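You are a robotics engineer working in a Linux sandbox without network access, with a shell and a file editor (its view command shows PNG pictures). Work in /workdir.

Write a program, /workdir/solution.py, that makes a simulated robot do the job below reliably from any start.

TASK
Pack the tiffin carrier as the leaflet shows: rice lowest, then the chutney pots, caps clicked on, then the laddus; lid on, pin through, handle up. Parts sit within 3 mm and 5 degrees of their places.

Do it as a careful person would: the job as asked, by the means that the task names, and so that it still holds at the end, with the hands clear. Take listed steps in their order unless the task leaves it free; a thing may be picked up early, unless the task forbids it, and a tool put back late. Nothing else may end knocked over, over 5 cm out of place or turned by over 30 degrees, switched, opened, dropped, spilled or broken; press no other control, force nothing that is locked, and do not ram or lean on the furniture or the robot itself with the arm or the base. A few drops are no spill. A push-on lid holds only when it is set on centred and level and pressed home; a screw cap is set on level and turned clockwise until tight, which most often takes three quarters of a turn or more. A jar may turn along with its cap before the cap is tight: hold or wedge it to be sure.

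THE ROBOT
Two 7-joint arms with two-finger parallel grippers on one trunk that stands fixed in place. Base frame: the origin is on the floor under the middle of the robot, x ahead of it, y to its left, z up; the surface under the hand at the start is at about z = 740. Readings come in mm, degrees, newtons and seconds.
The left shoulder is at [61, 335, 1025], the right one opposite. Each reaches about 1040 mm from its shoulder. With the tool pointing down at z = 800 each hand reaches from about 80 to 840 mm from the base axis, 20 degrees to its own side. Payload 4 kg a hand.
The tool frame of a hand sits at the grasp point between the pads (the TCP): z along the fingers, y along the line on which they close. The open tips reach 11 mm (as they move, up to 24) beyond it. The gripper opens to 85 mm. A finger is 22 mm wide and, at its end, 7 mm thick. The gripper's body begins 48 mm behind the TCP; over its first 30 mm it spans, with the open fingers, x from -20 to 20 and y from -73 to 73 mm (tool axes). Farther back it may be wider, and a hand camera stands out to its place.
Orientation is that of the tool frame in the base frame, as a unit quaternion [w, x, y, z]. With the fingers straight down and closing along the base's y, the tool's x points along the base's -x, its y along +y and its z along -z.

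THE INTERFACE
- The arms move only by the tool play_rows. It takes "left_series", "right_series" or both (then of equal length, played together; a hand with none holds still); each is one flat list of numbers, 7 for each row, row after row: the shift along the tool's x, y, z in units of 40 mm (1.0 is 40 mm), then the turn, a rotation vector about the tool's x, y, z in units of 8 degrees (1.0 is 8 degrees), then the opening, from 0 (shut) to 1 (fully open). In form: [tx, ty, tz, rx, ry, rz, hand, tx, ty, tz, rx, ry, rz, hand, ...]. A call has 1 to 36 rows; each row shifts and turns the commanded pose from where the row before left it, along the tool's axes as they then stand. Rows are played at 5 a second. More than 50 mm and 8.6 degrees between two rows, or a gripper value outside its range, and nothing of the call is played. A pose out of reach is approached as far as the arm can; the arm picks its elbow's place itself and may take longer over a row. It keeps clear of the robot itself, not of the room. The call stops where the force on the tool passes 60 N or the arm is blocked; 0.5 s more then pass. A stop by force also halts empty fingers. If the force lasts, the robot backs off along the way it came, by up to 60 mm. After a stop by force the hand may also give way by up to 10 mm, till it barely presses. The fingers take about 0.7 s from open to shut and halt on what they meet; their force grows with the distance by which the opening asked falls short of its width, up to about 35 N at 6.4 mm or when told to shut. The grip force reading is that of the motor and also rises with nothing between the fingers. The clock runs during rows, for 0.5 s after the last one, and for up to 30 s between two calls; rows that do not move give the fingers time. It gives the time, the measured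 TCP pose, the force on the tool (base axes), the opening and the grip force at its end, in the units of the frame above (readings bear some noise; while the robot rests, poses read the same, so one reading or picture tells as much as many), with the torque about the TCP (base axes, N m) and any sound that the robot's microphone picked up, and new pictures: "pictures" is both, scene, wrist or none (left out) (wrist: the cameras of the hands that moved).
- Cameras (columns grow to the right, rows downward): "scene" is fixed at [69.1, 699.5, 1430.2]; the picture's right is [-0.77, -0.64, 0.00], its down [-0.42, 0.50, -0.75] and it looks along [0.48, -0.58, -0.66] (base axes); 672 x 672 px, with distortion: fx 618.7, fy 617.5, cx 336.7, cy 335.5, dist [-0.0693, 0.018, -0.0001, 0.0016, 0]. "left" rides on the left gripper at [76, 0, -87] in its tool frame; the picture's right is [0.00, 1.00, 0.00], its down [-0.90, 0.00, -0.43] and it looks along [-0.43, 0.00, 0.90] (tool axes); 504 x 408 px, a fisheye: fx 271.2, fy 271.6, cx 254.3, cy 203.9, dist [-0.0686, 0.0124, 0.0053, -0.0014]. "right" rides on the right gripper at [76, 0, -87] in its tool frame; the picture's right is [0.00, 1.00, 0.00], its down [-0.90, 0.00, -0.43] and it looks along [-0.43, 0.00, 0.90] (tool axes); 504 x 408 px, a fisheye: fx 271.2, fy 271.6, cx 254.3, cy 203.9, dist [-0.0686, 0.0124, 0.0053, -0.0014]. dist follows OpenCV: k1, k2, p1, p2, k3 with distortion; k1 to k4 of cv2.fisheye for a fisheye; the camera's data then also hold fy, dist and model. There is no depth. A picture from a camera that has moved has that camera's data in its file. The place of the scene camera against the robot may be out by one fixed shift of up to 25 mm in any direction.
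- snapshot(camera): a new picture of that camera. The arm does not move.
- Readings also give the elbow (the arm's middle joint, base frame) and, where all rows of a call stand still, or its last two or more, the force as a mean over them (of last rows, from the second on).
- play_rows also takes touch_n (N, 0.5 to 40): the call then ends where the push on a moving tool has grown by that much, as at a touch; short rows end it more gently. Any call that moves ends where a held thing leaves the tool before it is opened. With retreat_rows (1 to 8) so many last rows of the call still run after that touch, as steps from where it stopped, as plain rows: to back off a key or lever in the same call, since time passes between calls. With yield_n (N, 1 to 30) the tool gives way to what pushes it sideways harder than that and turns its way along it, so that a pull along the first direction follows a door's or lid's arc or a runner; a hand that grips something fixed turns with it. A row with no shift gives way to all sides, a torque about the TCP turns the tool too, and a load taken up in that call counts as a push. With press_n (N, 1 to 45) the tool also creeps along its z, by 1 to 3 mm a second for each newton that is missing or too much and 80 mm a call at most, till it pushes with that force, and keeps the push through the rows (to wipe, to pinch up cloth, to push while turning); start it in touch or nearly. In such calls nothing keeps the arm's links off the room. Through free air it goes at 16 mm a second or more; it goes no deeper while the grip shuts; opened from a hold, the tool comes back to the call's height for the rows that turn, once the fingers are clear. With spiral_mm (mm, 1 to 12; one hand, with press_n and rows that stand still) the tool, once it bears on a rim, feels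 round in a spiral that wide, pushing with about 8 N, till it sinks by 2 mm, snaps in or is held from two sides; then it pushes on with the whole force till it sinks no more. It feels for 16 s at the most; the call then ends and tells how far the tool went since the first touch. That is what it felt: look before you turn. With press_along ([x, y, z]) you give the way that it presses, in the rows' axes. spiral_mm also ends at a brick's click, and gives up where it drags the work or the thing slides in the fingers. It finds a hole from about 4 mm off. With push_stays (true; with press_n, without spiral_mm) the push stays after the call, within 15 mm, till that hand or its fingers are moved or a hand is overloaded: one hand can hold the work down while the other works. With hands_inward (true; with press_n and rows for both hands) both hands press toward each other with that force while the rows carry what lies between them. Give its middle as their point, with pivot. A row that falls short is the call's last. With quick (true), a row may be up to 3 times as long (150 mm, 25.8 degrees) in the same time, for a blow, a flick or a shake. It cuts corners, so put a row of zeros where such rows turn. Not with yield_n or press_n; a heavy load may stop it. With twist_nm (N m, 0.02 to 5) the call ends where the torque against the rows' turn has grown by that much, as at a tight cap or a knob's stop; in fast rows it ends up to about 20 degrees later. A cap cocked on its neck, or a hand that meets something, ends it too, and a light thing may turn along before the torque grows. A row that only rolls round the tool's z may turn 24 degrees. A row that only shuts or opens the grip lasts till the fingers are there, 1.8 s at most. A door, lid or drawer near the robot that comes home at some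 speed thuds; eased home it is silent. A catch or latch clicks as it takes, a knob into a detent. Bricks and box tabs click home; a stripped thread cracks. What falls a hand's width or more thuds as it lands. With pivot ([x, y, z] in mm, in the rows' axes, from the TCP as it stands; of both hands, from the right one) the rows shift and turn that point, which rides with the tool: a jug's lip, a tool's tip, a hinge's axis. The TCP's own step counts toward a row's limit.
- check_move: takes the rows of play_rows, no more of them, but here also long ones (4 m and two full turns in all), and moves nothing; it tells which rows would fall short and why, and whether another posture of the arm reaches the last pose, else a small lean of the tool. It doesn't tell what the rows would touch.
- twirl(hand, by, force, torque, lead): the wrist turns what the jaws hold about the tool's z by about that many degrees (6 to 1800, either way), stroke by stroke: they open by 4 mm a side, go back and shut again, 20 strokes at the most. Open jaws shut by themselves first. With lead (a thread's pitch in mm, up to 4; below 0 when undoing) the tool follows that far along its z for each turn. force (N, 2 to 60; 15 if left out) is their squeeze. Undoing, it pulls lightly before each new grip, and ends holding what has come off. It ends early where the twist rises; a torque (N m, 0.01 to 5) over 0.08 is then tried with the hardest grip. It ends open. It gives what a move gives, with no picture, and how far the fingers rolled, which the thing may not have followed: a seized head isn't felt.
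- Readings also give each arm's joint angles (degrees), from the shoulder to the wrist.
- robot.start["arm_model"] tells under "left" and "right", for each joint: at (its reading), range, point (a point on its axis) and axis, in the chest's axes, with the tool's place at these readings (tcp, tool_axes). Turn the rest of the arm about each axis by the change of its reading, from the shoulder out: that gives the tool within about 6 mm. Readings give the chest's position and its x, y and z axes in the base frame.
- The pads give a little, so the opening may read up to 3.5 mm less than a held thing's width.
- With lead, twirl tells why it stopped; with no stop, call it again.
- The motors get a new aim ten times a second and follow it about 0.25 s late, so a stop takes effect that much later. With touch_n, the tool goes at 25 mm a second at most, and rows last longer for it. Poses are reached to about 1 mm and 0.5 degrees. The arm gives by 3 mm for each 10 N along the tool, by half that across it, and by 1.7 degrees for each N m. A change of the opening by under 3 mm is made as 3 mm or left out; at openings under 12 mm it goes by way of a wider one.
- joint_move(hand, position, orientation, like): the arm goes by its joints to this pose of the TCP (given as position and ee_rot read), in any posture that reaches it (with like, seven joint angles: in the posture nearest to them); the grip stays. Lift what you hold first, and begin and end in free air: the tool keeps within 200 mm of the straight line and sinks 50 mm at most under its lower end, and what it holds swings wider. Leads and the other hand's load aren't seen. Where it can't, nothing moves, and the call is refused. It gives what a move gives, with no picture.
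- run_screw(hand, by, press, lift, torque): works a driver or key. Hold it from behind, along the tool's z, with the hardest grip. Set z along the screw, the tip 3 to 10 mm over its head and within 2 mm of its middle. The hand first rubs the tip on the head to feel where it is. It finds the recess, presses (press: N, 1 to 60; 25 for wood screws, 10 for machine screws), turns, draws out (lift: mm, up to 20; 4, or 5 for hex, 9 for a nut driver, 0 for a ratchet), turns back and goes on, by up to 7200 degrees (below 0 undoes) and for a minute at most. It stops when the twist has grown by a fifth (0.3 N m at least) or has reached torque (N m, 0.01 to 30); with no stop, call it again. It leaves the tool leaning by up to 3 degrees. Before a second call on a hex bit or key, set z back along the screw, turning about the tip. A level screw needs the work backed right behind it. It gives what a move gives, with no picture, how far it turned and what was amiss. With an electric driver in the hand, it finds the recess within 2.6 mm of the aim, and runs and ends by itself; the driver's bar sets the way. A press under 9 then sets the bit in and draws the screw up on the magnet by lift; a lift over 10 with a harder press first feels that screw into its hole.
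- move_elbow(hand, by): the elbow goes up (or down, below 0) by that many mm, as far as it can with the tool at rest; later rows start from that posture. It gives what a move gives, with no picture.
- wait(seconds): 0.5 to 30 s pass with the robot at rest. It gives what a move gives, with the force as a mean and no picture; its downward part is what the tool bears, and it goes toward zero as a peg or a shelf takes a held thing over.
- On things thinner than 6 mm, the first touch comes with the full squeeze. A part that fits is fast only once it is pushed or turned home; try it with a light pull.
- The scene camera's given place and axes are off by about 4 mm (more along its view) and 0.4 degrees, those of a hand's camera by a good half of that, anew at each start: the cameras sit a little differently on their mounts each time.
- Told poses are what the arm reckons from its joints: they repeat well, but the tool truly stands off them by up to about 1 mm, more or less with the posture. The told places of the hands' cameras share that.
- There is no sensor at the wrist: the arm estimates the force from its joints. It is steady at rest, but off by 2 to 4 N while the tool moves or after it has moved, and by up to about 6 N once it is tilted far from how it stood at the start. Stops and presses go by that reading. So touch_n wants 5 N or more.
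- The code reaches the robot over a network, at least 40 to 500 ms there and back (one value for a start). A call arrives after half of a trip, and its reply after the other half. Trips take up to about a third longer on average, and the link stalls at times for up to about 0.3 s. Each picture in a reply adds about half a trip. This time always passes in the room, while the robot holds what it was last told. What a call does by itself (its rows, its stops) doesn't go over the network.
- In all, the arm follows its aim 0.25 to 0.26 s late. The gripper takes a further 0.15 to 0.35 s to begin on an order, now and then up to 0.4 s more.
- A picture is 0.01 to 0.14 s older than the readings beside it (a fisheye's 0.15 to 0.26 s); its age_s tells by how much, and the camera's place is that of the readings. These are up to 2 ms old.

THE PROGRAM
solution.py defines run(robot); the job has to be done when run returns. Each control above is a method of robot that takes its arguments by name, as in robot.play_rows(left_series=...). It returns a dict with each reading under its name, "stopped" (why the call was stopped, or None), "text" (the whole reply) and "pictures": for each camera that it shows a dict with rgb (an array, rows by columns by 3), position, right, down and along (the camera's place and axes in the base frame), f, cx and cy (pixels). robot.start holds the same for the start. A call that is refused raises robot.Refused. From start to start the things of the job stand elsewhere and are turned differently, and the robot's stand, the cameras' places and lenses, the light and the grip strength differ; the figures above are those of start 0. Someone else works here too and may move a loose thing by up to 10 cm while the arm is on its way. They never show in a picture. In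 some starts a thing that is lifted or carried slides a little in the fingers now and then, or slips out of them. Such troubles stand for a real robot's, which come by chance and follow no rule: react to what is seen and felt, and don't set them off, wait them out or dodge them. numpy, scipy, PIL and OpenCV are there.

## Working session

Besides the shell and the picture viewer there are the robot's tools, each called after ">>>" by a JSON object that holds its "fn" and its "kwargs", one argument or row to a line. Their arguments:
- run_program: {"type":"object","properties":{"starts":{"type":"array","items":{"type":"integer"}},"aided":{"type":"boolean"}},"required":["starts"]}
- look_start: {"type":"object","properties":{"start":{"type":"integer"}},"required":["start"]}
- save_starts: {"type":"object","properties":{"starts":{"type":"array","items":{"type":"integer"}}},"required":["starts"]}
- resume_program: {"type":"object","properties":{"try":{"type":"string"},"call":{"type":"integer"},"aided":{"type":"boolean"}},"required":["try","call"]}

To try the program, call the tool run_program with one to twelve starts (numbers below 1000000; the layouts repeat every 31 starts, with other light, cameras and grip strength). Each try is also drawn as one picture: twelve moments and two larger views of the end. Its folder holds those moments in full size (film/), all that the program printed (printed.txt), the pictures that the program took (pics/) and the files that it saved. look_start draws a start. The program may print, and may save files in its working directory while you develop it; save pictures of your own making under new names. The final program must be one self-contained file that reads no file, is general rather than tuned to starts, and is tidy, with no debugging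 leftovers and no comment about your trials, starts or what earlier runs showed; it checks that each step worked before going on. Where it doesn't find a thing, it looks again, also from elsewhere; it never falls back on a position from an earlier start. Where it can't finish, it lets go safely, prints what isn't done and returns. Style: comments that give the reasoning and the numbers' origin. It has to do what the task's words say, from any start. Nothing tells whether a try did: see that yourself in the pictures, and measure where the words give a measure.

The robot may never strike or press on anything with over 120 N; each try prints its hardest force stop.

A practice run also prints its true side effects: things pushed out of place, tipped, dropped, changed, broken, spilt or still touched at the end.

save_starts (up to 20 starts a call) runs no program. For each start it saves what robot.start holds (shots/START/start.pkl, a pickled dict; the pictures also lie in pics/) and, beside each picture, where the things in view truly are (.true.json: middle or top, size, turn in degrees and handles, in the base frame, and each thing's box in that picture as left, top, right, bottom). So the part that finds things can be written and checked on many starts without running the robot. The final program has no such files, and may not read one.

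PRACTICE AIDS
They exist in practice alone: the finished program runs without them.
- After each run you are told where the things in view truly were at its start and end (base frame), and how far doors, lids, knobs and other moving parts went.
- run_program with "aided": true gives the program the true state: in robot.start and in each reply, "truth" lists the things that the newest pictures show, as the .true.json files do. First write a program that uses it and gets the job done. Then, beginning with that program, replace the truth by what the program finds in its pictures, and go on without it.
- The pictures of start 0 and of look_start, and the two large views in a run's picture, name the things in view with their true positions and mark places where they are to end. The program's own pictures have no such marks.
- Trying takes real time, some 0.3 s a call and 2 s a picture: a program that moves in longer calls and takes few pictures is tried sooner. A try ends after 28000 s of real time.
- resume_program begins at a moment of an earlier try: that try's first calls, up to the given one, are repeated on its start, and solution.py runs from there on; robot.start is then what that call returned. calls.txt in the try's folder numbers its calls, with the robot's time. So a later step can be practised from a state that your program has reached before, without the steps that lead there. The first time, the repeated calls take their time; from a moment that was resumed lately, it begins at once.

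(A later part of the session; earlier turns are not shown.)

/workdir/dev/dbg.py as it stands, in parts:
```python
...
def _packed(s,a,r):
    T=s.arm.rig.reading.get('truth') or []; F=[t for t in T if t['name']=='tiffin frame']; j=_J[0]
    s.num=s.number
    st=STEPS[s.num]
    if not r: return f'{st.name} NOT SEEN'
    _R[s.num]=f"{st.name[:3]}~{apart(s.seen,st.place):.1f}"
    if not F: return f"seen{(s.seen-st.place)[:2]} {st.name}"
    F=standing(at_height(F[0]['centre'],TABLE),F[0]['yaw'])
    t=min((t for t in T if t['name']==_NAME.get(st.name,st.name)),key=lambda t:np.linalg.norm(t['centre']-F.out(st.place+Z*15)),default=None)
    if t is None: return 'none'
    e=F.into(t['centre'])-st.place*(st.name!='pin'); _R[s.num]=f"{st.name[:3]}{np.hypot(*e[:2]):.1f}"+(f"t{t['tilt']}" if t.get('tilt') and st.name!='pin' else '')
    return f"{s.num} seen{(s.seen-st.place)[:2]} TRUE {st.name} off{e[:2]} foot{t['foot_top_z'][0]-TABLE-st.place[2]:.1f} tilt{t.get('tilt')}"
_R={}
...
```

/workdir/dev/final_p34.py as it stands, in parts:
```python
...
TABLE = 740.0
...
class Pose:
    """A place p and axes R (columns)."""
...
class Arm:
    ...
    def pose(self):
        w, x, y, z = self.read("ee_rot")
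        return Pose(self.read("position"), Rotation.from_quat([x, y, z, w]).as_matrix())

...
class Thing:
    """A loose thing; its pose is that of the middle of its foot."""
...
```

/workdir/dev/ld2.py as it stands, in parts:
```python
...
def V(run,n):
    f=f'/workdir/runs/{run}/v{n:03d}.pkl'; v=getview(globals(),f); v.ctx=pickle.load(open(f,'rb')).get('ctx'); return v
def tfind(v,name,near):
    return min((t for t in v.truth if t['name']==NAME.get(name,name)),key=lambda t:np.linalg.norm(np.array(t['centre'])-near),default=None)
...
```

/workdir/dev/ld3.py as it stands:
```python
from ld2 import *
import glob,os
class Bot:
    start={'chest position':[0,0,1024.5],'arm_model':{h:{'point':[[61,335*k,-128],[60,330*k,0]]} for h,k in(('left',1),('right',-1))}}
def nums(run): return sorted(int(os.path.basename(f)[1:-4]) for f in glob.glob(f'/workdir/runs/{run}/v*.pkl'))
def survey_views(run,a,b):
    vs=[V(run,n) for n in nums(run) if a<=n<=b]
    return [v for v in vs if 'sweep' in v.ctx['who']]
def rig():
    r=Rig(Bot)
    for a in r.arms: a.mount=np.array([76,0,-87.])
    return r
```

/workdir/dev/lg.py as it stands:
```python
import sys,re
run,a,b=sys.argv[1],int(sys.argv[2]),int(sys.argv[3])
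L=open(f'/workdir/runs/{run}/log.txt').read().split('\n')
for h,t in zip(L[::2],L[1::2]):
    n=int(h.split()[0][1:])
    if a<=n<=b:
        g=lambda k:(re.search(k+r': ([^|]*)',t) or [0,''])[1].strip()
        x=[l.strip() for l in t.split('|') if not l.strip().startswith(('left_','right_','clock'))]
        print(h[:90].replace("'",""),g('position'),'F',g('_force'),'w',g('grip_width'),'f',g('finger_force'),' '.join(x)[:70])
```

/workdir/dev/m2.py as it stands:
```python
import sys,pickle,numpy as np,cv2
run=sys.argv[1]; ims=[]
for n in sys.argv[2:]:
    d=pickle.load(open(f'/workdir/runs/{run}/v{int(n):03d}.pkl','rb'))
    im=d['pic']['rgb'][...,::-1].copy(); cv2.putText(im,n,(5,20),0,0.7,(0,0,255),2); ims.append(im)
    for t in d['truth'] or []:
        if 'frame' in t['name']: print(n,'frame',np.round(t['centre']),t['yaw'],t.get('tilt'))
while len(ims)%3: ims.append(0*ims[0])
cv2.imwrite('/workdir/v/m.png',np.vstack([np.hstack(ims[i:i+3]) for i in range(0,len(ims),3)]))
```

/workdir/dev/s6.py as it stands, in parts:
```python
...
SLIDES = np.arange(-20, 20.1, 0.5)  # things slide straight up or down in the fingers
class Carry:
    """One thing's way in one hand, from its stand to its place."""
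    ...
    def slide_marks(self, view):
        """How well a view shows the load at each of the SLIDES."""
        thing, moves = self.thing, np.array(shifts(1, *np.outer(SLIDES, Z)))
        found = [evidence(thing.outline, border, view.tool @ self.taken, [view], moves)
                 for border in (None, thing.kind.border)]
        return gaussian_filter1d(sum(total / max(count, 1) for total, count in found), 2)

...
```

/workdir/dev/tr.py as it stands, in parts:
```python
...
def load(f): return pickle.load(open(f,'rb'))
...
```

```bash
cd /workdir/runs/065_start1738; grep -v "  fit " dev.txt | cut -c1-190 | head -80
```

```text
#4 put_down  t=20
#4 survey  t=20
#51   survey moved [] missing [] odd 0
#51 take rice tier  right [452.1 153.3] lean0  t=176 real=158
#61   close w3.1 f37.8 off[ 0.   0.  -0.3]
#61   kept_low rows 42 low z60 end [ 416.6  119.8 1028. ] 
#63 pack rice tier t=212
#65   look load e[ 1.5 -0.6 -4.1] tilt1 w3.1 slid-10.0
#65 TROUBLE ['step', 'h', 'pack', 'sight_frame'] h288 at[ 611.  -118.7] the rice tier has slid in the fingers
#65 put_down  t=215
#65 leave rice tier t=215
#67   look load e[-1.4 -1.6 -3.2] tilt1 w3.1 slid-10.0
#71   look load e[-0.8 -1.5 -3.6] tilt1 w3.1 slid-10.0
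#73   set_down [ 0.4  0.7 -5.4] 
#75 survey  t=246
#107   survey moved [('rice tier', array([ 610., -582.]))] missing [] odd 0
#107 take frame  right [600.  -43.4] lean0  t=327 real=304
#115   close w2.8 f38.4 off[-0.4  0.   1. ]
#116 leave frame t=347
#118   look load e[ 0.  -0.2  0.8]/-0.1d w2.8 slid0.0
#120   look load e[-0.3 -0.8  0.5]/0.3d w2.8 slid0.0
#122   set_down [ 0.3 -0.3  0.5] 
#126   overview cam[ -0.9   1.6 391.3] yaw-90 lean20
#126 take rice tier  right [ 609.6 -582. ] lean0  t=366 real=345
#136   close w3.1 f38.0 off[ 0.   0.  -0.6]
#136   kept_low rows 35 low z60 end [ 587.7 -479.7 1028. ] 
#137 pack rice tier t=398
#140   look load e[ 0.6 -0.3 -4.5] tilt1 w3.1 slid-10.0
#140 TROUBLE ['step', 'h', 'pack', 'sight_frame'] h289 at[ 624.5 -115.2] the rice tier has slid in the fingers
#140 put_down  t=403
#140 leave rice tier t=403
#142   look load e[-1.3 -1.  -3.5] tilt1 w3.1 slid-10.0
#146   look load e[-0.9 -1.7 -4.3] tilt1 w3.1 slid-10.0
#148   set_down [ 0.5 -0.4 -5.3] 
#150 survey  t=434
#184   survey moved [('rice tier', array([ 610., -583.]))] missing [] odd 0
#184 take rice tier  right [ 610.1 -583.1] lean15  t=518 real=470
#195   close w3.6 f38.7 off[ 0.   0.  -0.1]
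#195   kept_low rows 39 low z60 end [ 583.7 -460.  1028. ] 
#197 pack rice tier t=555
#200   look load e[ 1.3 -2.8 -3. ] tilt5 w3.6 slid-9.0
#200 TROUBLE ['step', 'h', 'pack', 'sight_frame'] h288 at[600.  -94.8] the rice tier has slid in the fingers
#200 put_down  t=561
#200 leave rice tier t=561
#202   look load e[-2.8  1.7 -2.6] tilt5 w3.6 slid-9.0
#206   look load e[-3.   1.7 -3.1] tilt5 w3.6 slid-9.0
#208   set_down [ 0.4  0.6 -7.3] 
#210 survey  t=594
#242   survey moved [('rice tier', array([ 610., -583.]))] missing [] odd 0
#242 take rice tier  right [ 609.9 -583.4] lean15  t=679 real=593
#253   close w3.6 f37.5 off[0.  0.  0.5]
#253   kept_low rows 39 low z60 end [ 583.7 -459.7 1028. ] 
#255 pack rice tier t=715
#258   look load e[ 4.1 -6.9 17.9] tilt10 w3.6 slid0.0
#267 TROUBLE ['run', 'step', 'h', 'pack'] h104 at[532.7 -47.8] something is in the way of the rice tier
#268 TEXT ['stopped in row 6 (right hand): the held thing left the tool; the commanded pose is now the measured one']
#268 TROUBLE ['step', 'h', 'pack', 'rise'] h191 at[533.7 -46.4] the right arm was stopped in row 6 (right hand): the held thing left the tool
#268 put_down  t=744
#269 survey  t=746
#299 TROUBLE ['run', 'run', 'h', 'h'] h300 at[ 571.6 -410.8] the frame is not to be seen
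#299 put_down  t=819
#299 survey  t=819
#331 TROUBLE ['run', 'run', 'h', 'h'] h300 at[ 536.3 -254.1] the frame is not to be seen
#331 put_down  t=892
#331 survey  t=892
#361 TROUBLE ['run', 'run', 'h', 'h'] h300 at[ 561.  -329.4] the frame is not to be seen
#361 put_down  t=964
#361 survey  t=964
#391 TROUBLE ['run', 'run', 'h', 'h'] h300 at[ 571.2 -411.6] the frame is not to be seen
#391 put_down  t=1036
#391 survey  t=1036
#423 TROUBLE ['run', 'run', 'h', 'h'] h300 at[ 536.  -254.1] the frame is not to be seen
#423 put_down  t=1111
#423 survey  t=1111
#453 TROUBLE ['run', 'run', 'h', 'h'] h300 at[ 559.9 -330.8] the frame is not to be seen
#453 put_down  t=1184
#453 survey  t=1184
#483 TROUBLE ['run', 'run', 'h', 'h'] h300 at[ 571.3 -411.3] the frame is not to be seen
#483 put_down  t=1257
```

```bash
cd /workdir/runs; cat 063_start1738/printed.txt | head; echo; for d in 0[3-6]*; do if [ -f $d/dev.txt ]; then awk -v d=$d '/take rice tier/{f=1;l=$0} f&&/kept_low/{k=$3" "$4} f&&/look load/{match(l,/lean[0-9]+/); print d, substr(l,RSTART,RLENGTH), k, $0; f=0;k=""}' $d/dev.txt; fi; done | cut -c1-150
```

```text
the rice tier has slid in the fingers
the cap is no longer where it was
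the right arm was stopped in row 12 (right hand): the held thing left the tool
not found: cap
not found: cap
no upright cap is to be seen
no upright cap is to be seen
no upright cap is to be seen
no upright cap is to be seen
no upright cap is to be seen

031_start10 lean15  #177   look load e[ 0.   0.6 -3.5] tilt1 w3.7 slid3.1
031_start13 lean0  #89   look load e[ 0.  -0.7  1.3] tilt1 w4.0 slid0.0
031_start15 lean0  #87   look load e[ 0.   0.8 -3.8] tilt1 w3.6 slid4.2
031_start18 lean0  #114   look load e[ 0.8 -0.9 -2. ] tilt1 w4.0 slid3.5
031_start4 lean0  #86   look load e[ 0.3  0.1 -2.7] w4.0 slid3.4
031_start9 lean0  #87   look load e[ 0.8 -0.1 -1.9] tilt1 w4.1 slid2.8
032_start12 lean0  #85   look load e[-0.2  0.3 -2.4] tilt1 w4.0 slid3.2
032_start14 lean0  #85   look load e[ 0.3  0.6 -1.5] tilt1 w4.0 slid3.8
032_start16 lean0  #174   look load e[ 1.3 -0.2  1.5] tilt1 w3.3 slid0.0
032_start19 lean0  #88   look load e[ 1.1 -0.6 -1.7] tilt1 w3.6 slid9.3
032_start19 lean0  #179   look load e[ 0.6  0.1 -0.6] tilt1 w3.2 slid4.9
032_start20 lean0  #86   look load e[ 0.5  0.5 -4. ] tilt1 w3.1 slid8.2
032_start20 lean0  #140   look load e[ 0.2 -0.2 -3.7] tilt1 w3.1 slid4.6
032_start21 lean0  #129   look load e[-0.1  0.1 -2.5] tilt1 w4.0 slid4.4
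033_start0 lean0  #109   look load e[ 0.6 -0.2 -2.6] tilt1 w3.2 slid3.7
033_start1 lean0  #84   look load e[ 0.1  0.4 -2.1] tilt1 w3.6 slid3.7
033_start2 lean0  #81   look load e[-0.3 -0.1 -3.5] tilt1 w3.2 slid3.8
033_start3 lean0  #82   look load e[ 0.1  1.5 -2.9] tilt1 w4.0 slid3.8
033_start5 lean0  #85   look load e[ 0.3  0.7 -2.4] tilt1 w3.6 slid4.3
033_start7 lean0  #89   look load e[-0.   0.1 -2.5] tilt1 w4.1 slid3.6
035_start17 lean0  #223   look load e[0.6 0.8 1.2] tilt1 w4.0 slid0.0
035_start19 lean0  #180   look load e[0.3 0.1 0.8] tilt1 w4.0 slid0.0
035_start20 lean0  #178   look load e[-0.1  0.6  0.8] tilt1 w3.1 slid0.0
035_start22 lean0  #157   look load e[1.  0.9 1. ] tilt1 w3.0 slid0.0
035_start23 lean0  #236   look load e[0.3 1.  0.9] tilt1 w3.5 slid0.0
036_start11 lean0  #91   look load e[0.1 0.6 1. ] w3.9 slid0.0
036_start12 lean0  #88   look load e[-0.5  0.1  0.9] tilt1 w3.6 slid-4.0
036_start24 lean0  #93   look load e[ 1.  -0.6 -0.8] tilt1 w3.5 slid0.0
036_start27 lean0  #83   look load e[ 0.6 -0.2  0.3] tilt1 w3.6 slid0.0
036_start28 lean0  #119   look load e[-0.6 -0.1  1.7] tilt1 w3.2 slid0.0
037_start14 lean0  #88   look load e[0.4 0.1 0.9] tilt1 w4.0 slid0.0
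037_start16 lean0  #121   look load e[ 1.1 -0.7  0.9] tilt1 w3.5 slid0.0
037_start17 lean0  #89   look load e[0.5 1.1 1.2] tilt1 w4.0 slid0.0
037_start21 lean0  #133   look load e[0.8 0.5 1.7] tilt1 w4.0 slid0.0
037_start25 lean0  #108   look load e[-0.4  1.   0.2] tilt1 w3.7 slid0.0
037_start29 lean25  #88   look load e[ 0.7 -1.2  0.4] tilt1 w3.9 slid0.0
038_start15 lean0  #93   look load e[-0.1  0.4  1.3] tilt1 w3.6 slid0.0
038_start15 lean0  #148   look load e[0.5 0.7 0.6] tilt1 w3.6 slid0.0
038_start16 lean0  #167   look load e[ 0.8 -0.2  1.7] tilt1 w4.0 slid0.0
039_start16 lean15  #158   look load e[ 0.9 -1.3  0.1] tilt1 w4.0 slid0.0
039_start19 lean0  #90   look load e[0.7 0.9 0.9] w3.6 slid0.0
048_start10 lean0  #108   look load e[ 0.4 -0.8 -4. ] tilt1 w3.7 slid-5.0
048_start12 lean0  #87   look load e[-0.   1.2 -1. ] tilt1 w4.0 slid-6.5
048_start3 lean0  #127   look load e[-0.5  1.9  1.1] tilt1 w4.0 slid0.0
048_start30 lean0  #92   look load e[ 0.6 -0.1  0.5] tilt1 w3.9 slid0.0
051_start1037 lean0  #122   look load e[0.3 0.2 0.1] tilt1 w3.6 slid0.0
051_start1135 lean0  #89   look load e[ 0.4 -0.5 -3.2] tilt1 w3.1 slid-10.0
051_start1135 lean0  #146   look load e[ 0.8 -1.  -3.5] tilt1 w3.1 slid-4.5
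051_start1232 lean0  #86   look load e[-0.  -0.2  1.4] tilt1 w3.5 slid0.0
051_start27 lean0  #115   look load e[-0.4  0.8  0.8] tilt1 w3.6 slid0.0
051_start28 lean0  #83   look load e[0.1 0.8 0.9] tilt1 w3.7 slid0.0
051_start29 lean25  #89   look load e[ 1.  -0.8 -0.2] tilt1 w3.9 slid0.0
062_start1135 lean0  #90   look load e[ 0.6 -0.9 -2.7] w3.5 slid-4.0
062_start1360 lean0  #83   look load e[0.  0.2 2. ] tilt1 w3.6 slid0.0
062_start1498 lean15  #142   look load e[-0.9 -1.1  0.2] tilt2 w3.5 slid0.0
062_start19 lean0  #130   look load e[0.3 0.2 1.1] tilt1 w3.2 slid0.0
062_start22 lean0  #119   look load e[1.6 0.5 1.5] tilt1 w4.2 slid0.0
062_start27 lean0  #83   look load e[0.6 0.1 0.5] tilt1 w3.6 slid0.0
065_start1738 lean0 rows 42 #65   look load e[ 1.5 -0.6 -4.1] tilt1 w3.1 slid-10.0
065_start1738 lean0 rows 35 #140   look load e[ 0.6 -0.3 -4.5] tilt1 w3.1 slid-10.0
065_start1738 lean15 rows 39 #200   look load e[ 1.3 -2.8 -3. ] tilt5 w3.6 slid-9.0
065_start1738 lean15 rows 39 #258   look load e[ 4.1 -6.9 17.9] tilt10 w3.6 slid0.0
065_start1801 lean0 rows 25 #129   look load e[0.7 0.1 0.9] tilt1 w3.6 slid0.0
065_start1833 lean0 rows 17 #88   look load e[-0.3 -0.3  0.8] tilt1 w4.2 slid0.0
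065_start1897 lean0 rows 27 #140   look load e[-0.4  1.5  0.9] tilt1 w3.1 slid0.0
065_start421 lean0 rows 26 #161   look load e[ 1.4 -0.5  1. ] tilt1 w4.0 slid0.0
065_start460 lean0 rows 25 #83   look load e[ 0.6 -0.2  0.7] tilt1 w4.1 slid0.0
```

```bash
cd /workdir/runs; for d in 0[4-6]*; do if [ ! -f $d/dev.txt ] && [ -f $d/printed.txt ]; then grep -h "slid in" $d/printed.txt | sed "s/^/$d /"; fi; done | awk '{$1=$1};1' | sort | uniq -c | cut -c1-120; echo; grep -h "look load" 065*/dev.txt | grep -v "slid0.0" | cut -c1-100 | head -60
```

```text
      1 045_start712 the rice tier has slid in the fingers
      1 045_start747 the rice tier has slid in the fingers
      1 063_start1665 the rice tier has slid in the fingers
      1 063_start1738 the rice tier has slid in the fingers
      1 064_start1897 the rice tier has slid in the fingers
      1 064_start1929 the rice tier has slid in the fingers

#65   look load e[ 1.5 -0.6 -4.1] tilt1 w3.1 slid-10.0
#67   look load e[-1.4 -1.6 -3.2] tilt1 w3.1 slid-10.0
#71   look load e[-0.8 -1.5 -3.6] tilt1 w3.1 slid-10.0
#140   look load e[ 0.6 -0.3 -4.5] tilt1 w3.1 slid-10.0
#142   look load e[-1.3 -1.  -3.5] tilt1 w3.1 slid-10.0
#146   look load e[-0.9 -1.7 -4.3] tilt1 w3.1 slid-10.0
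#200   look load e[ 1.3 -2.8 -3. ] tilt5 w3.6 slid-9.0
#202   look load e[-2.8  1.7 -2.6] tilt5 w3.6 slid-9.0
#206   look load e[-3.   1.7 -3.1] tilt5 w3.6 slid-9.0
#152   look load e[ 0.8  0.6 -1.1] tilt1 w45.2 slid4.0
#155   look load e[ 1.5  1.1 -1. ] tilt1 w45.2 slid4.0
```

```bash
cd /workdir/runs; for d in 03[5-9]* 0[4-6]*; do if [ -f $d/dev.txt ]; then awk -v d=$d '/take rice tier/{f=1} f&&/  close/{k=$3" "$4} f&&/look load/{print d, k, $0; f=0}' $d/dev.txt; fi; done | sed 's/look load//' | cut -c1-100 | sort -k3,3 | head -70; cd ../dev; cat ld2.py; sed -n 1,269p s3.py | grep -n "def evidence" -A45
```

```text
037_start21 w4.0 f21.6 #133    e[0.8 0.5 1.7] tilt1 w4.0 slid0.0
035_start22 w3.0 f26.2 #157    e[1.  0.9 1. ] tilt1 w3.0 slid0.0
065_start1897 w3.1 f26.7 #140    e[-0.4  1.5  0.9] tilt1 w3.1 slid0.0
062_start22 w4.2 f27.0 #119    e[1.6 0.5 1.5] tilt1 w4.2 slid0.0
062_start1360 w3.6 f27.2 #83    e[0.  0.2 2. ] tilt1 w3.6 slid0.0
038_start15 w3.6 f28.2 #93    e[-0.1  0.4  1.3] tilt1 w3.6 slid0.0
038_start15 w3.6 f28.6 #148    e[0.5 0.7 0.6] tilt1 w3.6 slid0.0
065_start421 w3.6 f28.9 #161    e[ 1.4 -0.5  1. ] tilt1 w4.0 slid0.0
065_start460 w4.1 f29.0 #83    e[ 0.6 -0.2  0.7] tilt1 w4.1 slid0.0
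035_start23 w3.5 f29.4 #236    e[0.3 1.  0.9] tilt1 w3.5 slid0.0
051_start1135 w3.1 f30.3 #146    e[ 0.8 -1.  -3.5] tilt1 w3.1 slid-4.5
051_start1135 w3.5 f30.9 #89    e[ 0.4 -0.5 -3.2] tilt1 w3.1 slid-10.0
062_start1135 w3.5 f31.0 #90    e[ 0.6 -0.9 -2.7] w3.5 slid-4.0
035_start20 w3.1 f32.0 #178    e[-0.1  0.6  0.8] tilt1 w3.1 slid0.0
037_start17 w4.0 f32.1 #89    e[0.5 1.1 1.2] tilt1 w4.0 slid0.0
035_start17 w4.0 f32.6 #223    e[0.6 0.8 1.2] tilt1 w4.0 slid0.0
037_start14 w4.0 f32.7 #88    e[0.4 0.1 0.9] tilt1 w4.0 slid0.0
051_start27 w3.6 f32.8 #115    e[-0.4  0.8  0.8] tilt1 w3.6 slid0.0
036_start27 w3.6 f32.9 #83    e[ 0.6 -0.2  0.3] tilt1 w3.6 slid0.0
048_start10 w3.7 f33.0 #108    e[ 0.4 -0.8 -4. ] tilt1 w3.7 slid-5.0
062_start27 w3.6 f33.6 #83    e[0.6 0.1 0.5] tilt1 w3.6 slid0.0
036_start28 w3.2 f34.8 #119    e[-0.6 -0.1  1.7] tilt1 w3.2 slid0.0
051_start28 w3.7 f35.0 #83    e[0.1 0.8 0.9] tilt1 w3.7 slid0.0
051_start1037 w3.6 f35.7 #122    e[0.3 0.2 0.1] tilt1 w3.6 slid0.0
062_start19 w3.2 f35.9 #130    e[0.3 0.2 1.1] tilt1 w3.2 slid0.0
051_start1232 w3.5 f36.1 #86    e[-0.  -0.2  1.4] tilt1 w3.5 slid0.0
062_start1498 w3.5 f36.1 #142    e[-0.9 -1.1  0.2] tilt2 w3.5 slid0.0
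036_start24 w3.5 f36.3 #93    e[ 1.  -0.6 -0.8] tilt1 w3.5 slid0.0
036_start12 w4.0 f36.7 #88    e[-0.5  0.1  0.9] tilt1 w3.6 slid-4.0
037_start16 w3.5 f36.7 #121    e[ 1.1 -0.7  0.9] tilt1 w3.5 slid0.0
048_start12 w4.0 f36.7 #87    e[-0.   1.2 -1. ] tilt1 w4.0 slid-6.5
039_start19 w3.6 f36.8 #90    e[0.7 0.9 0.9] w3.6 slid0.0
035_start19 w4.0 f37.0 #180    e[0.3 0.1 0.8] tilt1 w4.0 slid0.0
039_start16 w4.0 f37.0 #158    e[ 0.9 -1.3  0.1] tilt1 w4.0 slid0.0
038_start16 w4.0 f37.1 #167    e[ 0.8 -0.2  1.7] tilt1 w4.0 slid0.0
037_start29 w3.9 f37.3 #88    e[ 0.7 -1.2  0.4] tilt1 w3.9 slid0.0
065_start1738 w3.6 f37.5 #258    e[ 4.1 -6.9 17.9] tilt10 w3.6 slid0.0
051_start29 w3.9 f37.7 #89    e[ 1.  -0.8 -0.2] tilt1 w3.9 slid0.0
065_start1738 w3.1 f37.8 #65    e[ 1.5 -0.6 -4.1] tilt1 w3.1 slid-10.0
065_start1738 w3.1 f38.0 #140    e[ 0.6 -0.3 -4.5] tilt1 w3.1 slid-10.0
065_start1801 w3.6 f38.6 #129    e[0.7 0.1 0.9] tilt1 w3.6 slid0.0
065_start1738 w3.6 f38.7 #200    e[ 1.3 -2.8 -3. ] tilt5 w3.6 slid-9.0
048_start3 w4.0 f39.6 #127    e[-0.5  1.9  1.1] tilt1 w4.0 slid0.0
048_start30 w3.9 f39.6 #92    e[ 0.6 -0.1  0.5] tilt1 w3.9 slid0.0
037_start25 w3.7 f39.7 #108    e[-0.4  1.   0.2] tilt1 w3.7 slid0.0
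065_start1833 w4.2 f39.9 #88    e[-0.3 -0.3  0.8] tilt1 w4.2 slid0.0
036_start11 w3.9 f42.0 #91    e[0.1 0.6 1. ] w3.9 slid0.0
from t9 import *
use(globals(),'s2.py','s5.py','s6.py')
def V(run,n):
    f=f'/workdir/runs/{run}/v{n:03d}.pkl'; v=getview(globals(),f); v.ctx=pickle.load(open(f,'rb')).get('ctx'); return v
def tfind(v,name,near):
    return min((t for t in v.truth if t['name']==NAME.get(name,name)),key=lambda t:np.linalg.norm(np.array(t['centre'])-near),default=None)
def tframe(v,stacked):
    t=tfind(v,'frame',0*Z); return Frame('frame',standing(at_height(t['centre'],TABLE),t['yaw']),stacked)
def load_of(v):
    c=v.ctx; return (Pin if c['thing']=='pin' else Thing)(c['thing'],v.tool@Pose(*c['in_hand']))
def hide(v,th):
    foot=th.underside()[:,:3]*1.05; v.hide(th.pose.out(np.vstack([foot,foot+th.kind.height*Z])))
def show(v,things,s=2,mask=True):
    im=bgr(v,s)
    if mask: im=np.uint8(im*(0.55+0.45*cv2.resize(v.shown,None,fx=s,fy=s))[...,None])
    for th,col in zip(things,((0,0,255),(0,255,255),(255,0,255),(255,255,0))*4): dots(im,v,contour(th.outline,th.pose,v.camera.p)[0],s,col,1 if s>1.4 else 0)
    return im
221:def evidence(outline, colour, pose, views, moves=np.zeros((1, 6)), grain=0.0, hidden_too=False):
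222-    """The summed edge strength along the outline for each move, and how many points are in view.
223-
224-    A move is a shift and a turn about the pose's place; `grain` blurs by that many mm.
225-    """
226-    total, count = np.zeros(len(moves)), 0
227-    for v in views:
228-        points, tangents = contour(outline, pose, v.camera.p)
229-        pixels = v.project(points)
230-        seen = (values(v.shown, pixels) > 0.99) | hidden_too
231-        if not seen.any():
232-            continue
233-        points, (x, y) = points[seen], unit(v.project(points + tangents) - pixels)[seen].T
234-        blur = grain * v.focal[0] / np.linalg.norm(points.mean(0) - v.camera.p)
235-        moved = points + moves[:, None, :3] + np.cross(np.radians(moves[:, None, 3:]), points - pose.p)
236-        found = v.sample(v.edges(colour, int(2 ** np.round(np.log2(blur + 1e-6)))), moved)
237-        total += found[..., 0] @ (y * y - x * x) - found[..., 1] @ (2 * x * y)
238-        count += len(points)
239-    return total, count
240-
241-
242-def fit_outline(outline, colour, pose, views, freedoms):
243-    """The pose that puts the outline on the pictures' edges, and their mean strength there.
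244-
245-    Each freedom is a move (see `evidence`) as large as may be needed. They
246-    are tried on ever finer grids; a small cost keeps what isn't seen as it was.
247-    """
248-    freedoms = np.array(freedoms, float)
249-    across = (41, 15, 9, 5, 5)[len(freedoms) - 1]
250-    grid = np.array(list(product(np.linspace(-1, 1, across), repeat=len(freedoms))))
251-    lever = np.radians(np.linalg.norm(outline[:, :3], axis=1).mean() / 2)
252-    reach = np.linalg.norm(freedoms * (1, 1, 1, lever, lever, lever), axis=1).max()
253-    span, gone = 1.0, np.zeros(len(freedoms))
254-    while span * reach > 0.25:
255-        step = 2 * span / (across - 1)
256-        total, _ = evidence(outline, colour, pose, views, span * grid @ freedoms, 0.5 * step * reach)
257-        best = span * grid[np.argmax(total - ((gone + span * grid) ** 2).sum(1))]
258-        move = best @ freedoms
259-        pose, gone, span = Pose(pose.p + move[:3], turn(move[3:], 1) @ pose.R), gone + best, 1.3 * step
260-    total, count = evidence(outline, colour, pose, views)
261-    return pose, total[0] / max(count, len(outline) / 4)
262-
263-
264-def shifts(size, *axes):
265-    return [(*size * axis, 0, 0, 0) for axis in axes]
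266-
```

```bash
cd /workdir/dev; cat > t54.py <<'EOF'
from ld3 import *
import sys
runs=sys.argv[1:]
for run in runs:
    first=None
    for n in nums(run):
        d=pickle.load(open(f'/workdir/runs/{run}/v{n:03d}.pkl','rb')); c=d.get('ctx') or {}
        who=c.get('who',[])
        if c.get('thing') is None or c['thing'] in('pin','frame'): continue
        if 'close' in who[-2:]: first=n; taken=None; continue
        if c.get('in_hand') is None or first is None or 'look' not in who[-1:]: continue
        v=V(run,n)
        if taken is None: taken=Pose(*c['in_hand']); v0=V(run,first)
        k=Carry.__new__(Carry); k.thing=Thing(c['thing'],v.tool@taken); k.taken=taken
        a,b=k.slide_marks(v0)*(np.abs(SLIDES)<=4),k.slide_marks(v)
        sl=SLIDES-SLIDES[a.argmax()]
        t=tfind(v,c['thing'],k.thing.pose.p)
        z=t and t['foot_top_z'][0]-k.thing.pose.p[2]
        print(run,n,c['thing'].replace(' ','_'),f"h{v.tool.p[2]-TABLE:.0f} first {a.max():.2f} now {b.max():.2f} ratio {b.max()/a.max():.2f} at {sl[b.argmax()]:.1f} here {b[np.abs(sl)<=1].max()/b.max():.2f} true {z if z is None else round(z,1)} tilt {t and t.get('tilt')}")
EOF
ls /workdir/runs | grep -E "^0(5[1-9]|6)" | while read d; do [ -f /workdir/runs/$d/dev.txt ] && echo $d $(ls /workdir/runs/$d/v*.pkl 2>/dev/null| wc -l); done; time python3 t54.py 065_start1738 2>&1 | tail -20
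```

```text
051_start1037 213
051_start1135 171
051_start1232 235
051_start27 159
051_start28 154
051_start29 156
058_start1360 74
059_start1360 394
060_start1360 104
061_start1360 253
062_start1135 141
062_start1360 156
062_start1498 175
062_start19 192
062_start22 171
062_start27 142
065_start1738 171
065_start1801 229
065_start1833 245
065_start1897 192
065_start421 259
065_start460 231
065_start1738 65 rice_tier h288 first 0.75 now 0.60 ratio 0.81 at -10.0 here 0.47 true -7.4 tilt 1
065_start1738 67 rice_tier h289 first 0.75 now 0.51 ratio 0.68 at -9.5 here 0.64 true -8.3 tilt 1
065_start1738 71 rice_tier h103 first 0.75 now 0.55 ratio 0.74 at -7.5 here 0.67 true -7.9 tilt 1
065_start1738 140 rice_tier h289 first 0.81 now 0.59 ratio 0.73 at -10.0 here 0.41 true -8.0 tilt 1
065_start1738 142 rice_tier h288 first 0.81 now 0.57 ratio 0.70 at -8.0 here 0.42 true -9.0 tilt 1
065_start1738 146 rice_tier h102 first 0.81 now 0.69 ratio 0.85 at -7.0 here 0.48 true -8.2 tilt 1
065_start1738 200 rice_tier h288 first 0.89 now 0.64 ratio 0.72 at -9.0 here 0.55 true -12.5 tilt 5
065_start1738 202 rice_tier h289 first 0.89 now 0.68 ratio 0.77 at -9.0 here 0.50 true -13.9 tilt 5
065_start1738 206 rice_tier h105 first 0.89 now 0.63 ratio 0.71 at -9.0 here 0.61 true -13.4 tilt 5
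065_start1738 258 rice_tier h286 first 0.81 now 0.44 ratio 0.54 at 9.5 here 0.68 true -33.4 tilt 10
real	0m0.915s
user	0m0.926s
sys	0m0.115s
```

```bash
cd /workdir/dev; R=$(ls /workdir/runs | grep -E "^0(3[5-9]|48|51|62|65)" | while read d; do [ -f /workdir/runs/$d/dev.txt ] && ls /workdir/runs/$d/v*.pkl >/dev/null 2>&1 && echo $d; done); echo $R | wc -w; time python3 t54.py $R > t54.out 2>t54.err; wc -l t54.out; tail -3 t54.err; python3 - <<'EOF'
import numpy as np,collections
D=collections.defaultdict(list)
for l in open('/workdir/dev/t54.out'):
    f=l.split()
    D[f[2].split('_')[-1] if f[2]!='rice_tier' else 'rice'].append((float(f[9]),l.strip()))
for k,v in D.items():
    r=np.array([x[0] for x in v]); print(k,len(v),np.percentile(r,[0,1,5,25,50]).round(2))
    for x in sorted(v)[:6]: print('    ',x[1])
EOF
```

```text
44
1109 t54.out
rice 97 [0.54 0.6  0.63 0.73 0.81]
     065_start1738 258 rice_tier h286 first 0.81 now 0.44 ratio 0.54 at 9.5 here 0.68 true -33.4 tilt 10
     035_start20 178 rice_tier h281 first 0.83 now 0.50 ratio 0.60 at -3.5 here 0.72 true -2.3 tilt 1
     035_start22 157 rice_tier h279 first 0.90 now 0.54 ratio 0.60 at -3.0 here 0.82 true -2.5 tilt 1
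     036_start28 119 rice_tier h280 first 0.77 now 0.47 ratio 0.61 at -3.5 here 0.71 true -2.2 tilt 1
     035_start23 236 rice_tier h280 first 0.66 now 0.40 ratio 0.62 at -4.0 here 0.70 true -2.4 tilt 1
     065_start421 161 rice_tier h289 first 0.88 now 0.56 ratio 0.63 at -3.0 here 0.94 true -2.5 tilt 1
tier 184 [0.54 0.56 0.61 0.73 0.86]
     048_start30 165 tier h280 first 0.98 now 0.53 ratio 0.54 at -0.5 here 1.00 true -1.1 tilt 0
     065_start421 212 tier h281 first 0.71 now 0.39 ratio 0.54 at -3.0 here 0.70 true -2.7 tilt 0
     051_start1232 417 tier h280 first 0.69 now 0.39 ratio 0.56 at 0.5 here 1.00 true -1.7 tilt 1
     035_start20 215 tier h280 first 0.92 now 0.54 ratio 0.58 at 0.0 here 1.00 true 0.0 tilt 0
     048_start30 168 tier h180 first 0.98 now 0.56 ratio 0.58 at -0.5 here 1.00 true -0.8 tilt 0
     051_start1037 418 tier h281 first 0.98 now 0.57 ratio 0.58 at 0.0 here 1.00 true -0.9 tilt 0
pot 214 [0.55 0.62 0.7  0.84 0.93]
     036_start24 207 white_pot h281 first 0.89 now 0.49 ratio 0.55 at -0.5 here 1.00 true -0.9 tilt 0
     038_start15 210 green_pot h120 first 0.96 now 0.59 ratio 0.61 at 0.0 here 1.00 true -0.0 tilt 0
     036_start28 228 green_pot h121 first 0.95 now 0.58 ratio 0.62 at -0.5 here 1.00 true -0.1 tilt 0
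     037_start16 200 green_pot h121 first 0.89 now 0.55 ratio 0.62 at 6.5 here 0.39 true 2.1 tilt 2
     037_start16 283 white_pot h280 first 1.03 now 0.65 ratio 0.63 at 0.0 here 1.00 true -0.7 tilt 0
     039_start16 322 white_pot h279 first 0.93 now 0.58 ratio 0.63 at -0.5 here 1.00 true -0.9 tilt 0
cap 238 [0.31 0.32 0.46 0.66 0.85]
     037_start14 402 cap h128 first 1.05 now 0.32 ratio 0.31 at 8.5 here 0.95 true -0.4 tilt 0
     039_start16 457 cap h128 first 0.94 now 0.30 ratio 0.32 at -0.5 here 1.00 true -0.4 tilt 0
     039_start16 466 cap h129 first 0.94 now 0.30 ratio 0.32 at -2.0 here 0.94 true -1.3 tilt 3
     039_start16 475 cap h129 first 0.94 now 0.30 ratio 0.32 at -2.5 here 0.78 true -2.3 tilt 5
     037_start16 378 cap h130 first 0.87 now 0.30 ratio 0.35 at 17.0 here 0.97 true -0.2 tilt 0
     037_start16 387 cap h134 first 0.87 now 0.36 ratio 0.41 at -3.5 here 0.61 true -3.6 tilt 9
laddu 236 [0.76 0.8  0.86 0.93 0.99]
     035_start19 949 laddu h280 first 1.05 now 0.80 ratio 0.76 at 1.0 here 1.00 true -1.2 tilt 2
     035_start22 1051 laddu h168 first 0.98 now 0.74 ratio 0.76 at -0.5 here 1.00 true 0.3 tilt 0
     051_start29 549 laddu h280 first 1.10 now 0.88 ratio 0.80 at 1.5 here 0.99 true -0.0 tilt 1
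     037_start21 658 laddu h168 first 0.84 now 0.68 ratio 0.81 at 0.5 here 1.00 true -0.7 tilt 0
     035_start17 924 laddu h166 first 1.17 now 0.96 ratio 0.83 at 0.0 here 1.00 true -0.4 tilt 0
     037_start29 518 laddu h167 first 1.10 now 0.92 ratio 0.83 at -0.5 here 1.00 true -0.7 tilt 0
lid 140 [0.41 0.45 0.57 0.79 0.86]
     048_start30 356 lid h279 first 0.91 now 0.37 ratio 0.41 at -10.0 here 0.78 true -7.0 tilt 5
     048_start3 389 lid h281 first 0.94 now 0.41 ratio 0.44 at 3.0 here 0.89 true -3.5 tilt 2
     048_start3 365 lid h76 first 0.92 now 0.44 ratio 0.47 at 1.0 here 1.00 true -0.4 tilt 1
     048_start10 392 lid h280 first 0.99 now 0.47 ratio 0.48 at -1.0 here 1.00 true -1.1 tilt 0
     048_start3 361 lid h279 first 0.92 now 0.45 ratio 0.49 at 1.5 here 0.99 true -0.4 tilt 1
     048_start12 454 lid h282 first 0.77 now 0.41 ratio 0.53 at -1.0 here 1.00 true -6.3 tilt 2
real	1m12.264s
user	0m47.338s
sys	0m6.014s
```

```bash
cd /workdir/dev; python3 - <<'EOF'
from ld3 import *
run='065_start1738'
for n in nums(run):
    if 250<=n<=300:
        d=pickle.load(open(f'/workdir/runs/{run}/v{n:03d}.pkl','rb'))
        T=[t for t in d['truth'] if t['name'] in('rice tier','tiffin frame')]
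        print(n,d['ctx']['who'][-2:],[(t['name'],t['centre'],t.get('yaw'),t.get('tilt'),t['foot_top_z']) for t in T])
EOF
python3 lg.py 065_start1738 253 269; python3 m2.py 065_start1738 253 258 272 275 278 281
```

```text
251 ['_t', 'reach'] [('tiffin frame', [600.0, -43.0, 843.0], -82.0, 0, [740.0, 947.0]), ('rice tier', [610.0, -582.0, 768.0], 74.0, 0, [740.0, 795.0])]
253 ['h', 'close'] [('tiffin frame', [600.0, -43.0, 843.0], -82.0, 0, [740.0, 947.0]), ('rice tier', [610.0, -582.0, 768.0], 74.0, 0, [740.0, 795.0])]
258 ['h', 'look'] [('tiffin frame', [600.0, -43.0, 843.0], -82.0, 0, [740.0, 947.0]), ('rice tier', [661.0, -84.0, 975.0], -111.0, 10, [932.0, 1018.0])]
273 ['survey', 'sweep'] [('tiffin frame', [580.0, -15.0, 843.0], -56.0, 0, [740.0, 947.0]), ('rice tier', [576.0, -17.0, 798.0], -82.0, 30, [729.0, 867.0])]
275 ['survey', 'sweep'] [('tiffin frame', [580.0, -15.0, 843.0], -56.0, 0, [740.0, 947.0]), ('rice tier', [576.0, -17.0, 798.0], -82.0, 30, [729.0, 867.0])]
277 ['survey', 'sweep'] [('tiffin frame', [580.0, -15.0, 843.0], -56.0, 0, [740.0, 947.0]), ('rice tier', [576.0, -17.0, 798.0], -82.0, 30, [729.0, 867.0])]
279 ['survey', 'sweep'] [('tiffin frame', [580.0, -15.0, 843.0], -56.0, 0, [740.0, 947.0]), ('rice tier', [576.0, -17.0, 798.0], -82.0, 30, [729.0, 867.0])]
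281 ['survey', 'sweep'] [('tiffin frame', [580.0, -15.0, 843.0], -56.0, 0, [740.0, 947.0]), ('rice tier', [576.0, -17.0, 798.0], -82.0, 30, [729.0, 867.0])]
284 ['survey', 'sweep'] [('tiffin frame', [580.0, -15.0, 843.0], -56.0, 0, [740.0, 947.0]), ('rice tier', [576.0, -17.0, 798.0], -82.0, 30, [729.0, 867.0])]
288 ['survey', 'sweep'] [('tiffin frame', [580.0, -15.0, 843.0], -56.0, 0, [740.0, 947.0]), ('rice tier', [576.0, -17.0, 798.0], -82.0, 30, [729.0, 867.0])]
290 ['survey', 'sweep'] [('tiffin frame', [580.0, -15.0, 843.0], -56.0, 0, [740.0, 947.0]), ('rice tier', [576.0, -17.0, 798.0], -82.0, 30, [729.0, 867.0])]
292 ['survey', 'sweep'] [('tiffin frame', [580.0, -15.0, 843.0], -56.0, 0, [740.0, 947.0]), ('rice tier', [576.0, -17.0, 798.0], -82.0, 30, [729.0, 867.0])]
294 ['survey', 'sweep'] [('tiffin frame', [580.0, -15.0, 843.0], -56.0, 0, [740.0, 947.0]), ('rice tier', [576.0, -17.0, 798.0], -82.0, 30, [729.0, 867.0])]
296 ['survey', 'sweep'] [('tiffin frame', [580.0, -15.0, 843.0], -56.0, 0, [740.0, 947.0]), ('rice tier', [576.0, -17.0, 798.0], -82.0, 30, [729.0, 867.0])]
299 ['survey', 'sweep'] [('tiffin frame', [580.0, -15.0, 843.0], -56.0, 0, [740.0, 947.0]), ('rice tier', [576.0, -17.0, 798.0], -82.0, 30, [729.0, 867.0])]
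#253 snapshot {camera: right}  F  w  f  taken
#254 play_rows {right_series: 36} [583.8, -459.8, 996.4] F [0.3, 0.4, -3.0] w 3.1 f 37.9 
#255 play_rows {right_series: 4} [583.6, -459.4, 1028.0] F [-0.1, -0.6, -3.3] w 3.1 f 37.9 
#256 play_rows {right_series: 15} [597.6, -93.8, 1026.2] F [-0.1, 0.0, -2.7] w 3.6 f 38.1 
#257 move_elbow {hand: right, by: 150} [597.8, -93.8, 1026.4] F [1.1, 0.7, -1.8] w 3.6 f 38.1 right hand out of reach, approached as far as the arm can: row 1
#258 snapshot {camera: right}  F  w  f  taken
#259 play_rows {right_series: 6} [532.9, -47.6, 1017.9] F [1.2, 0.1, -2.7] w 3.6 f 38.6 
#260 play_rows {right_series: 36, touch_n: 6} [533.5, -48.5, 1005.1] F [0.3, -0.5, -1.5] w 3.1 f 37.7 stopped in row 5 (right hand): the force on the tool changed by as muc
#261 play_rows {right_series: 36, touch_n: 6} [533.4, -47.4, 999.4] F [0.1, 0.0, -2.4] w 3.6 f 38.6 stopped in row 4 (right hand): the force on the tool changed by as muc
#262 play_rows {right_series: 36, touch_n: 6} [532.8, -47.8, 986.6] F [1.4, -0.3, -1.8] w 3.1 f 37.8 stopped in row 5 (right hand): the force on the tool changed by as muc
#263 play_rows {right_series: 35, touch_n: 6} [532.0, -47.6, 871.8] F [0.5, 0.5, -3.1] w 3.6 f 37.7 stopped in row 26 (right hand): the force on the tool changed by as mu
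#264 play_rows {right_series: 12, touch_n: 6} [532.6, -47.7, 868.3] F [0.5, 0.8, -2.1] w 3.1 f 37.7 stopped in row 4 (right hand): the force on the tool changed by as muc
#265 play_rows {right_series: 11, touch_n: 6} [532.3, -48.1, 863.2] F [0.7, 0.5, -2.0] w 3.1 f 37.1 stopped in row 4 (right hand): the force on the tool changed by as muc
#266 play_rows {right_series: 10, touch_n: 6} [533.0, -47.3, 844.0] F [-0.2, -0.1, 1.2] w 2.8 f 37.2 stopped in row 7 (right hand): the force on the tool changed by as muc
#267 play_rows {right_series: 7, touch_n: 6} [532.7, -47.8, 844.0] F [-1.4, -1.6, 1.9] w 2.8 f 37.2 stopped in row 3 (right hand): the force on the tool changed by as muc
#268 play_rows {right_series: 11} [533.7, -46.4, 930.6] F [0.4, 0.0, 1.0] w 0.0 f 33.4 stopped in row 6 (right hand): the held thing left the tool; the comma
#269 play_rows {right_series: 3} [533.9, -46.3, 931.0] F [0.1, 0.1, 0.1] w 17.9 f 0.0 
253 frame [600. -43. 843.] -82.0 0
258 frame [600. -43. 843.] -82.0 0Traceback (most recent call last):
  File "/workdir/dev/m2.py", line 4, in <module>
    d=pickle.load(open(f'/workdir/runs/{run}/v{int(n):03d}.pkl','rb'))
                  ~~~~^^^^^^^^^^^^^^^^^^^^^^^^^^^^^^^^^^^^^^^^^^^^^^^
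FileNotFoundError: [Errno 2] No such file or directory: '/workdir/runs/065_start1738/v272.pkl'
```

View /workdir/v/m.png

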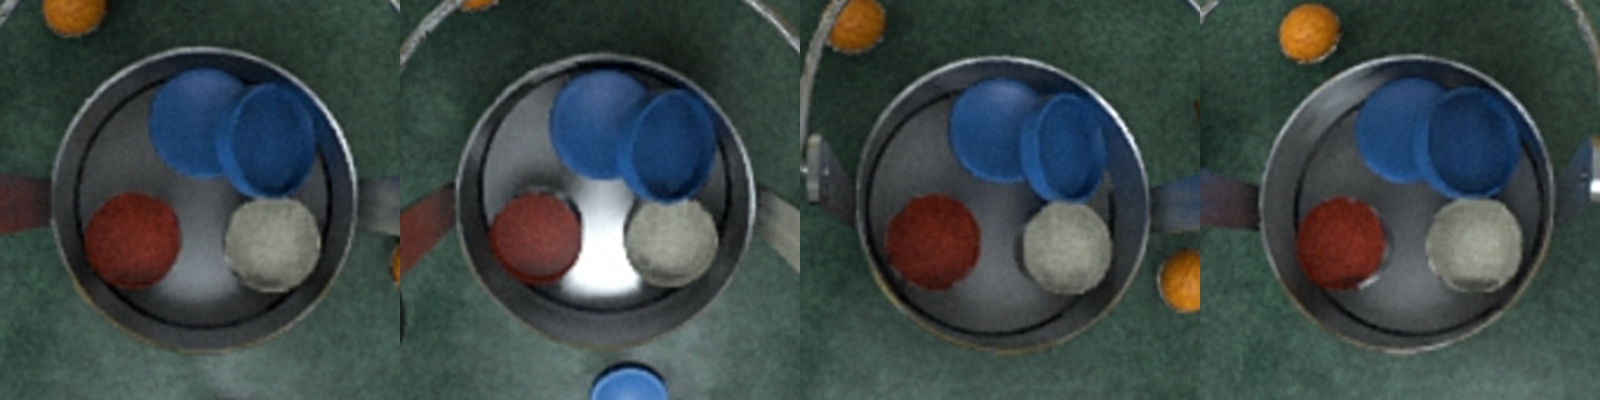

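```bash
cd /workdir/dev; cat m2.py; python3 - <<'EOF'
from ld3 import *
ims=[bgr(V(r,n),1) for r,n in (('065_start1738',61),('065_start1738',65),('065_start1738',200),('065_start1738',253),('065_start1738',258),('065_start1738',277))]
cv2.imwrite('/workdir/v/m.png',np.vstack([np.hstack(ims[:3]),np.hstack(ims[3:])]))
EOF
```

```text
import sys,pickle,numpy as np,cv2
run=sys.argv[1]; ims=[]
for n in sys.argv[2:]:
    d=pickle.load(open(f'/workdir/runs/{run}/v{int(n):03d}.pkl','rb'))
    im=d['pic']['rgb'][...,::-1].copy(); cv2.putText(im,n,(5,20),0,0.7,(0,0,255),2); ims.append(im)
    for t in d['truth'] or []:
        if 'frame' in t['name']: print(n,'frame',np.round(t['centre']),t['yaw'],t.get('tilt'))
while len(ims)%3: ims.append(0*ims[0])
cv2.imwrite('/workdir/v/m.png',np.vstack([np.hstack(ims[i:i+3]) for i in range(0,len(ims),3)]))
```

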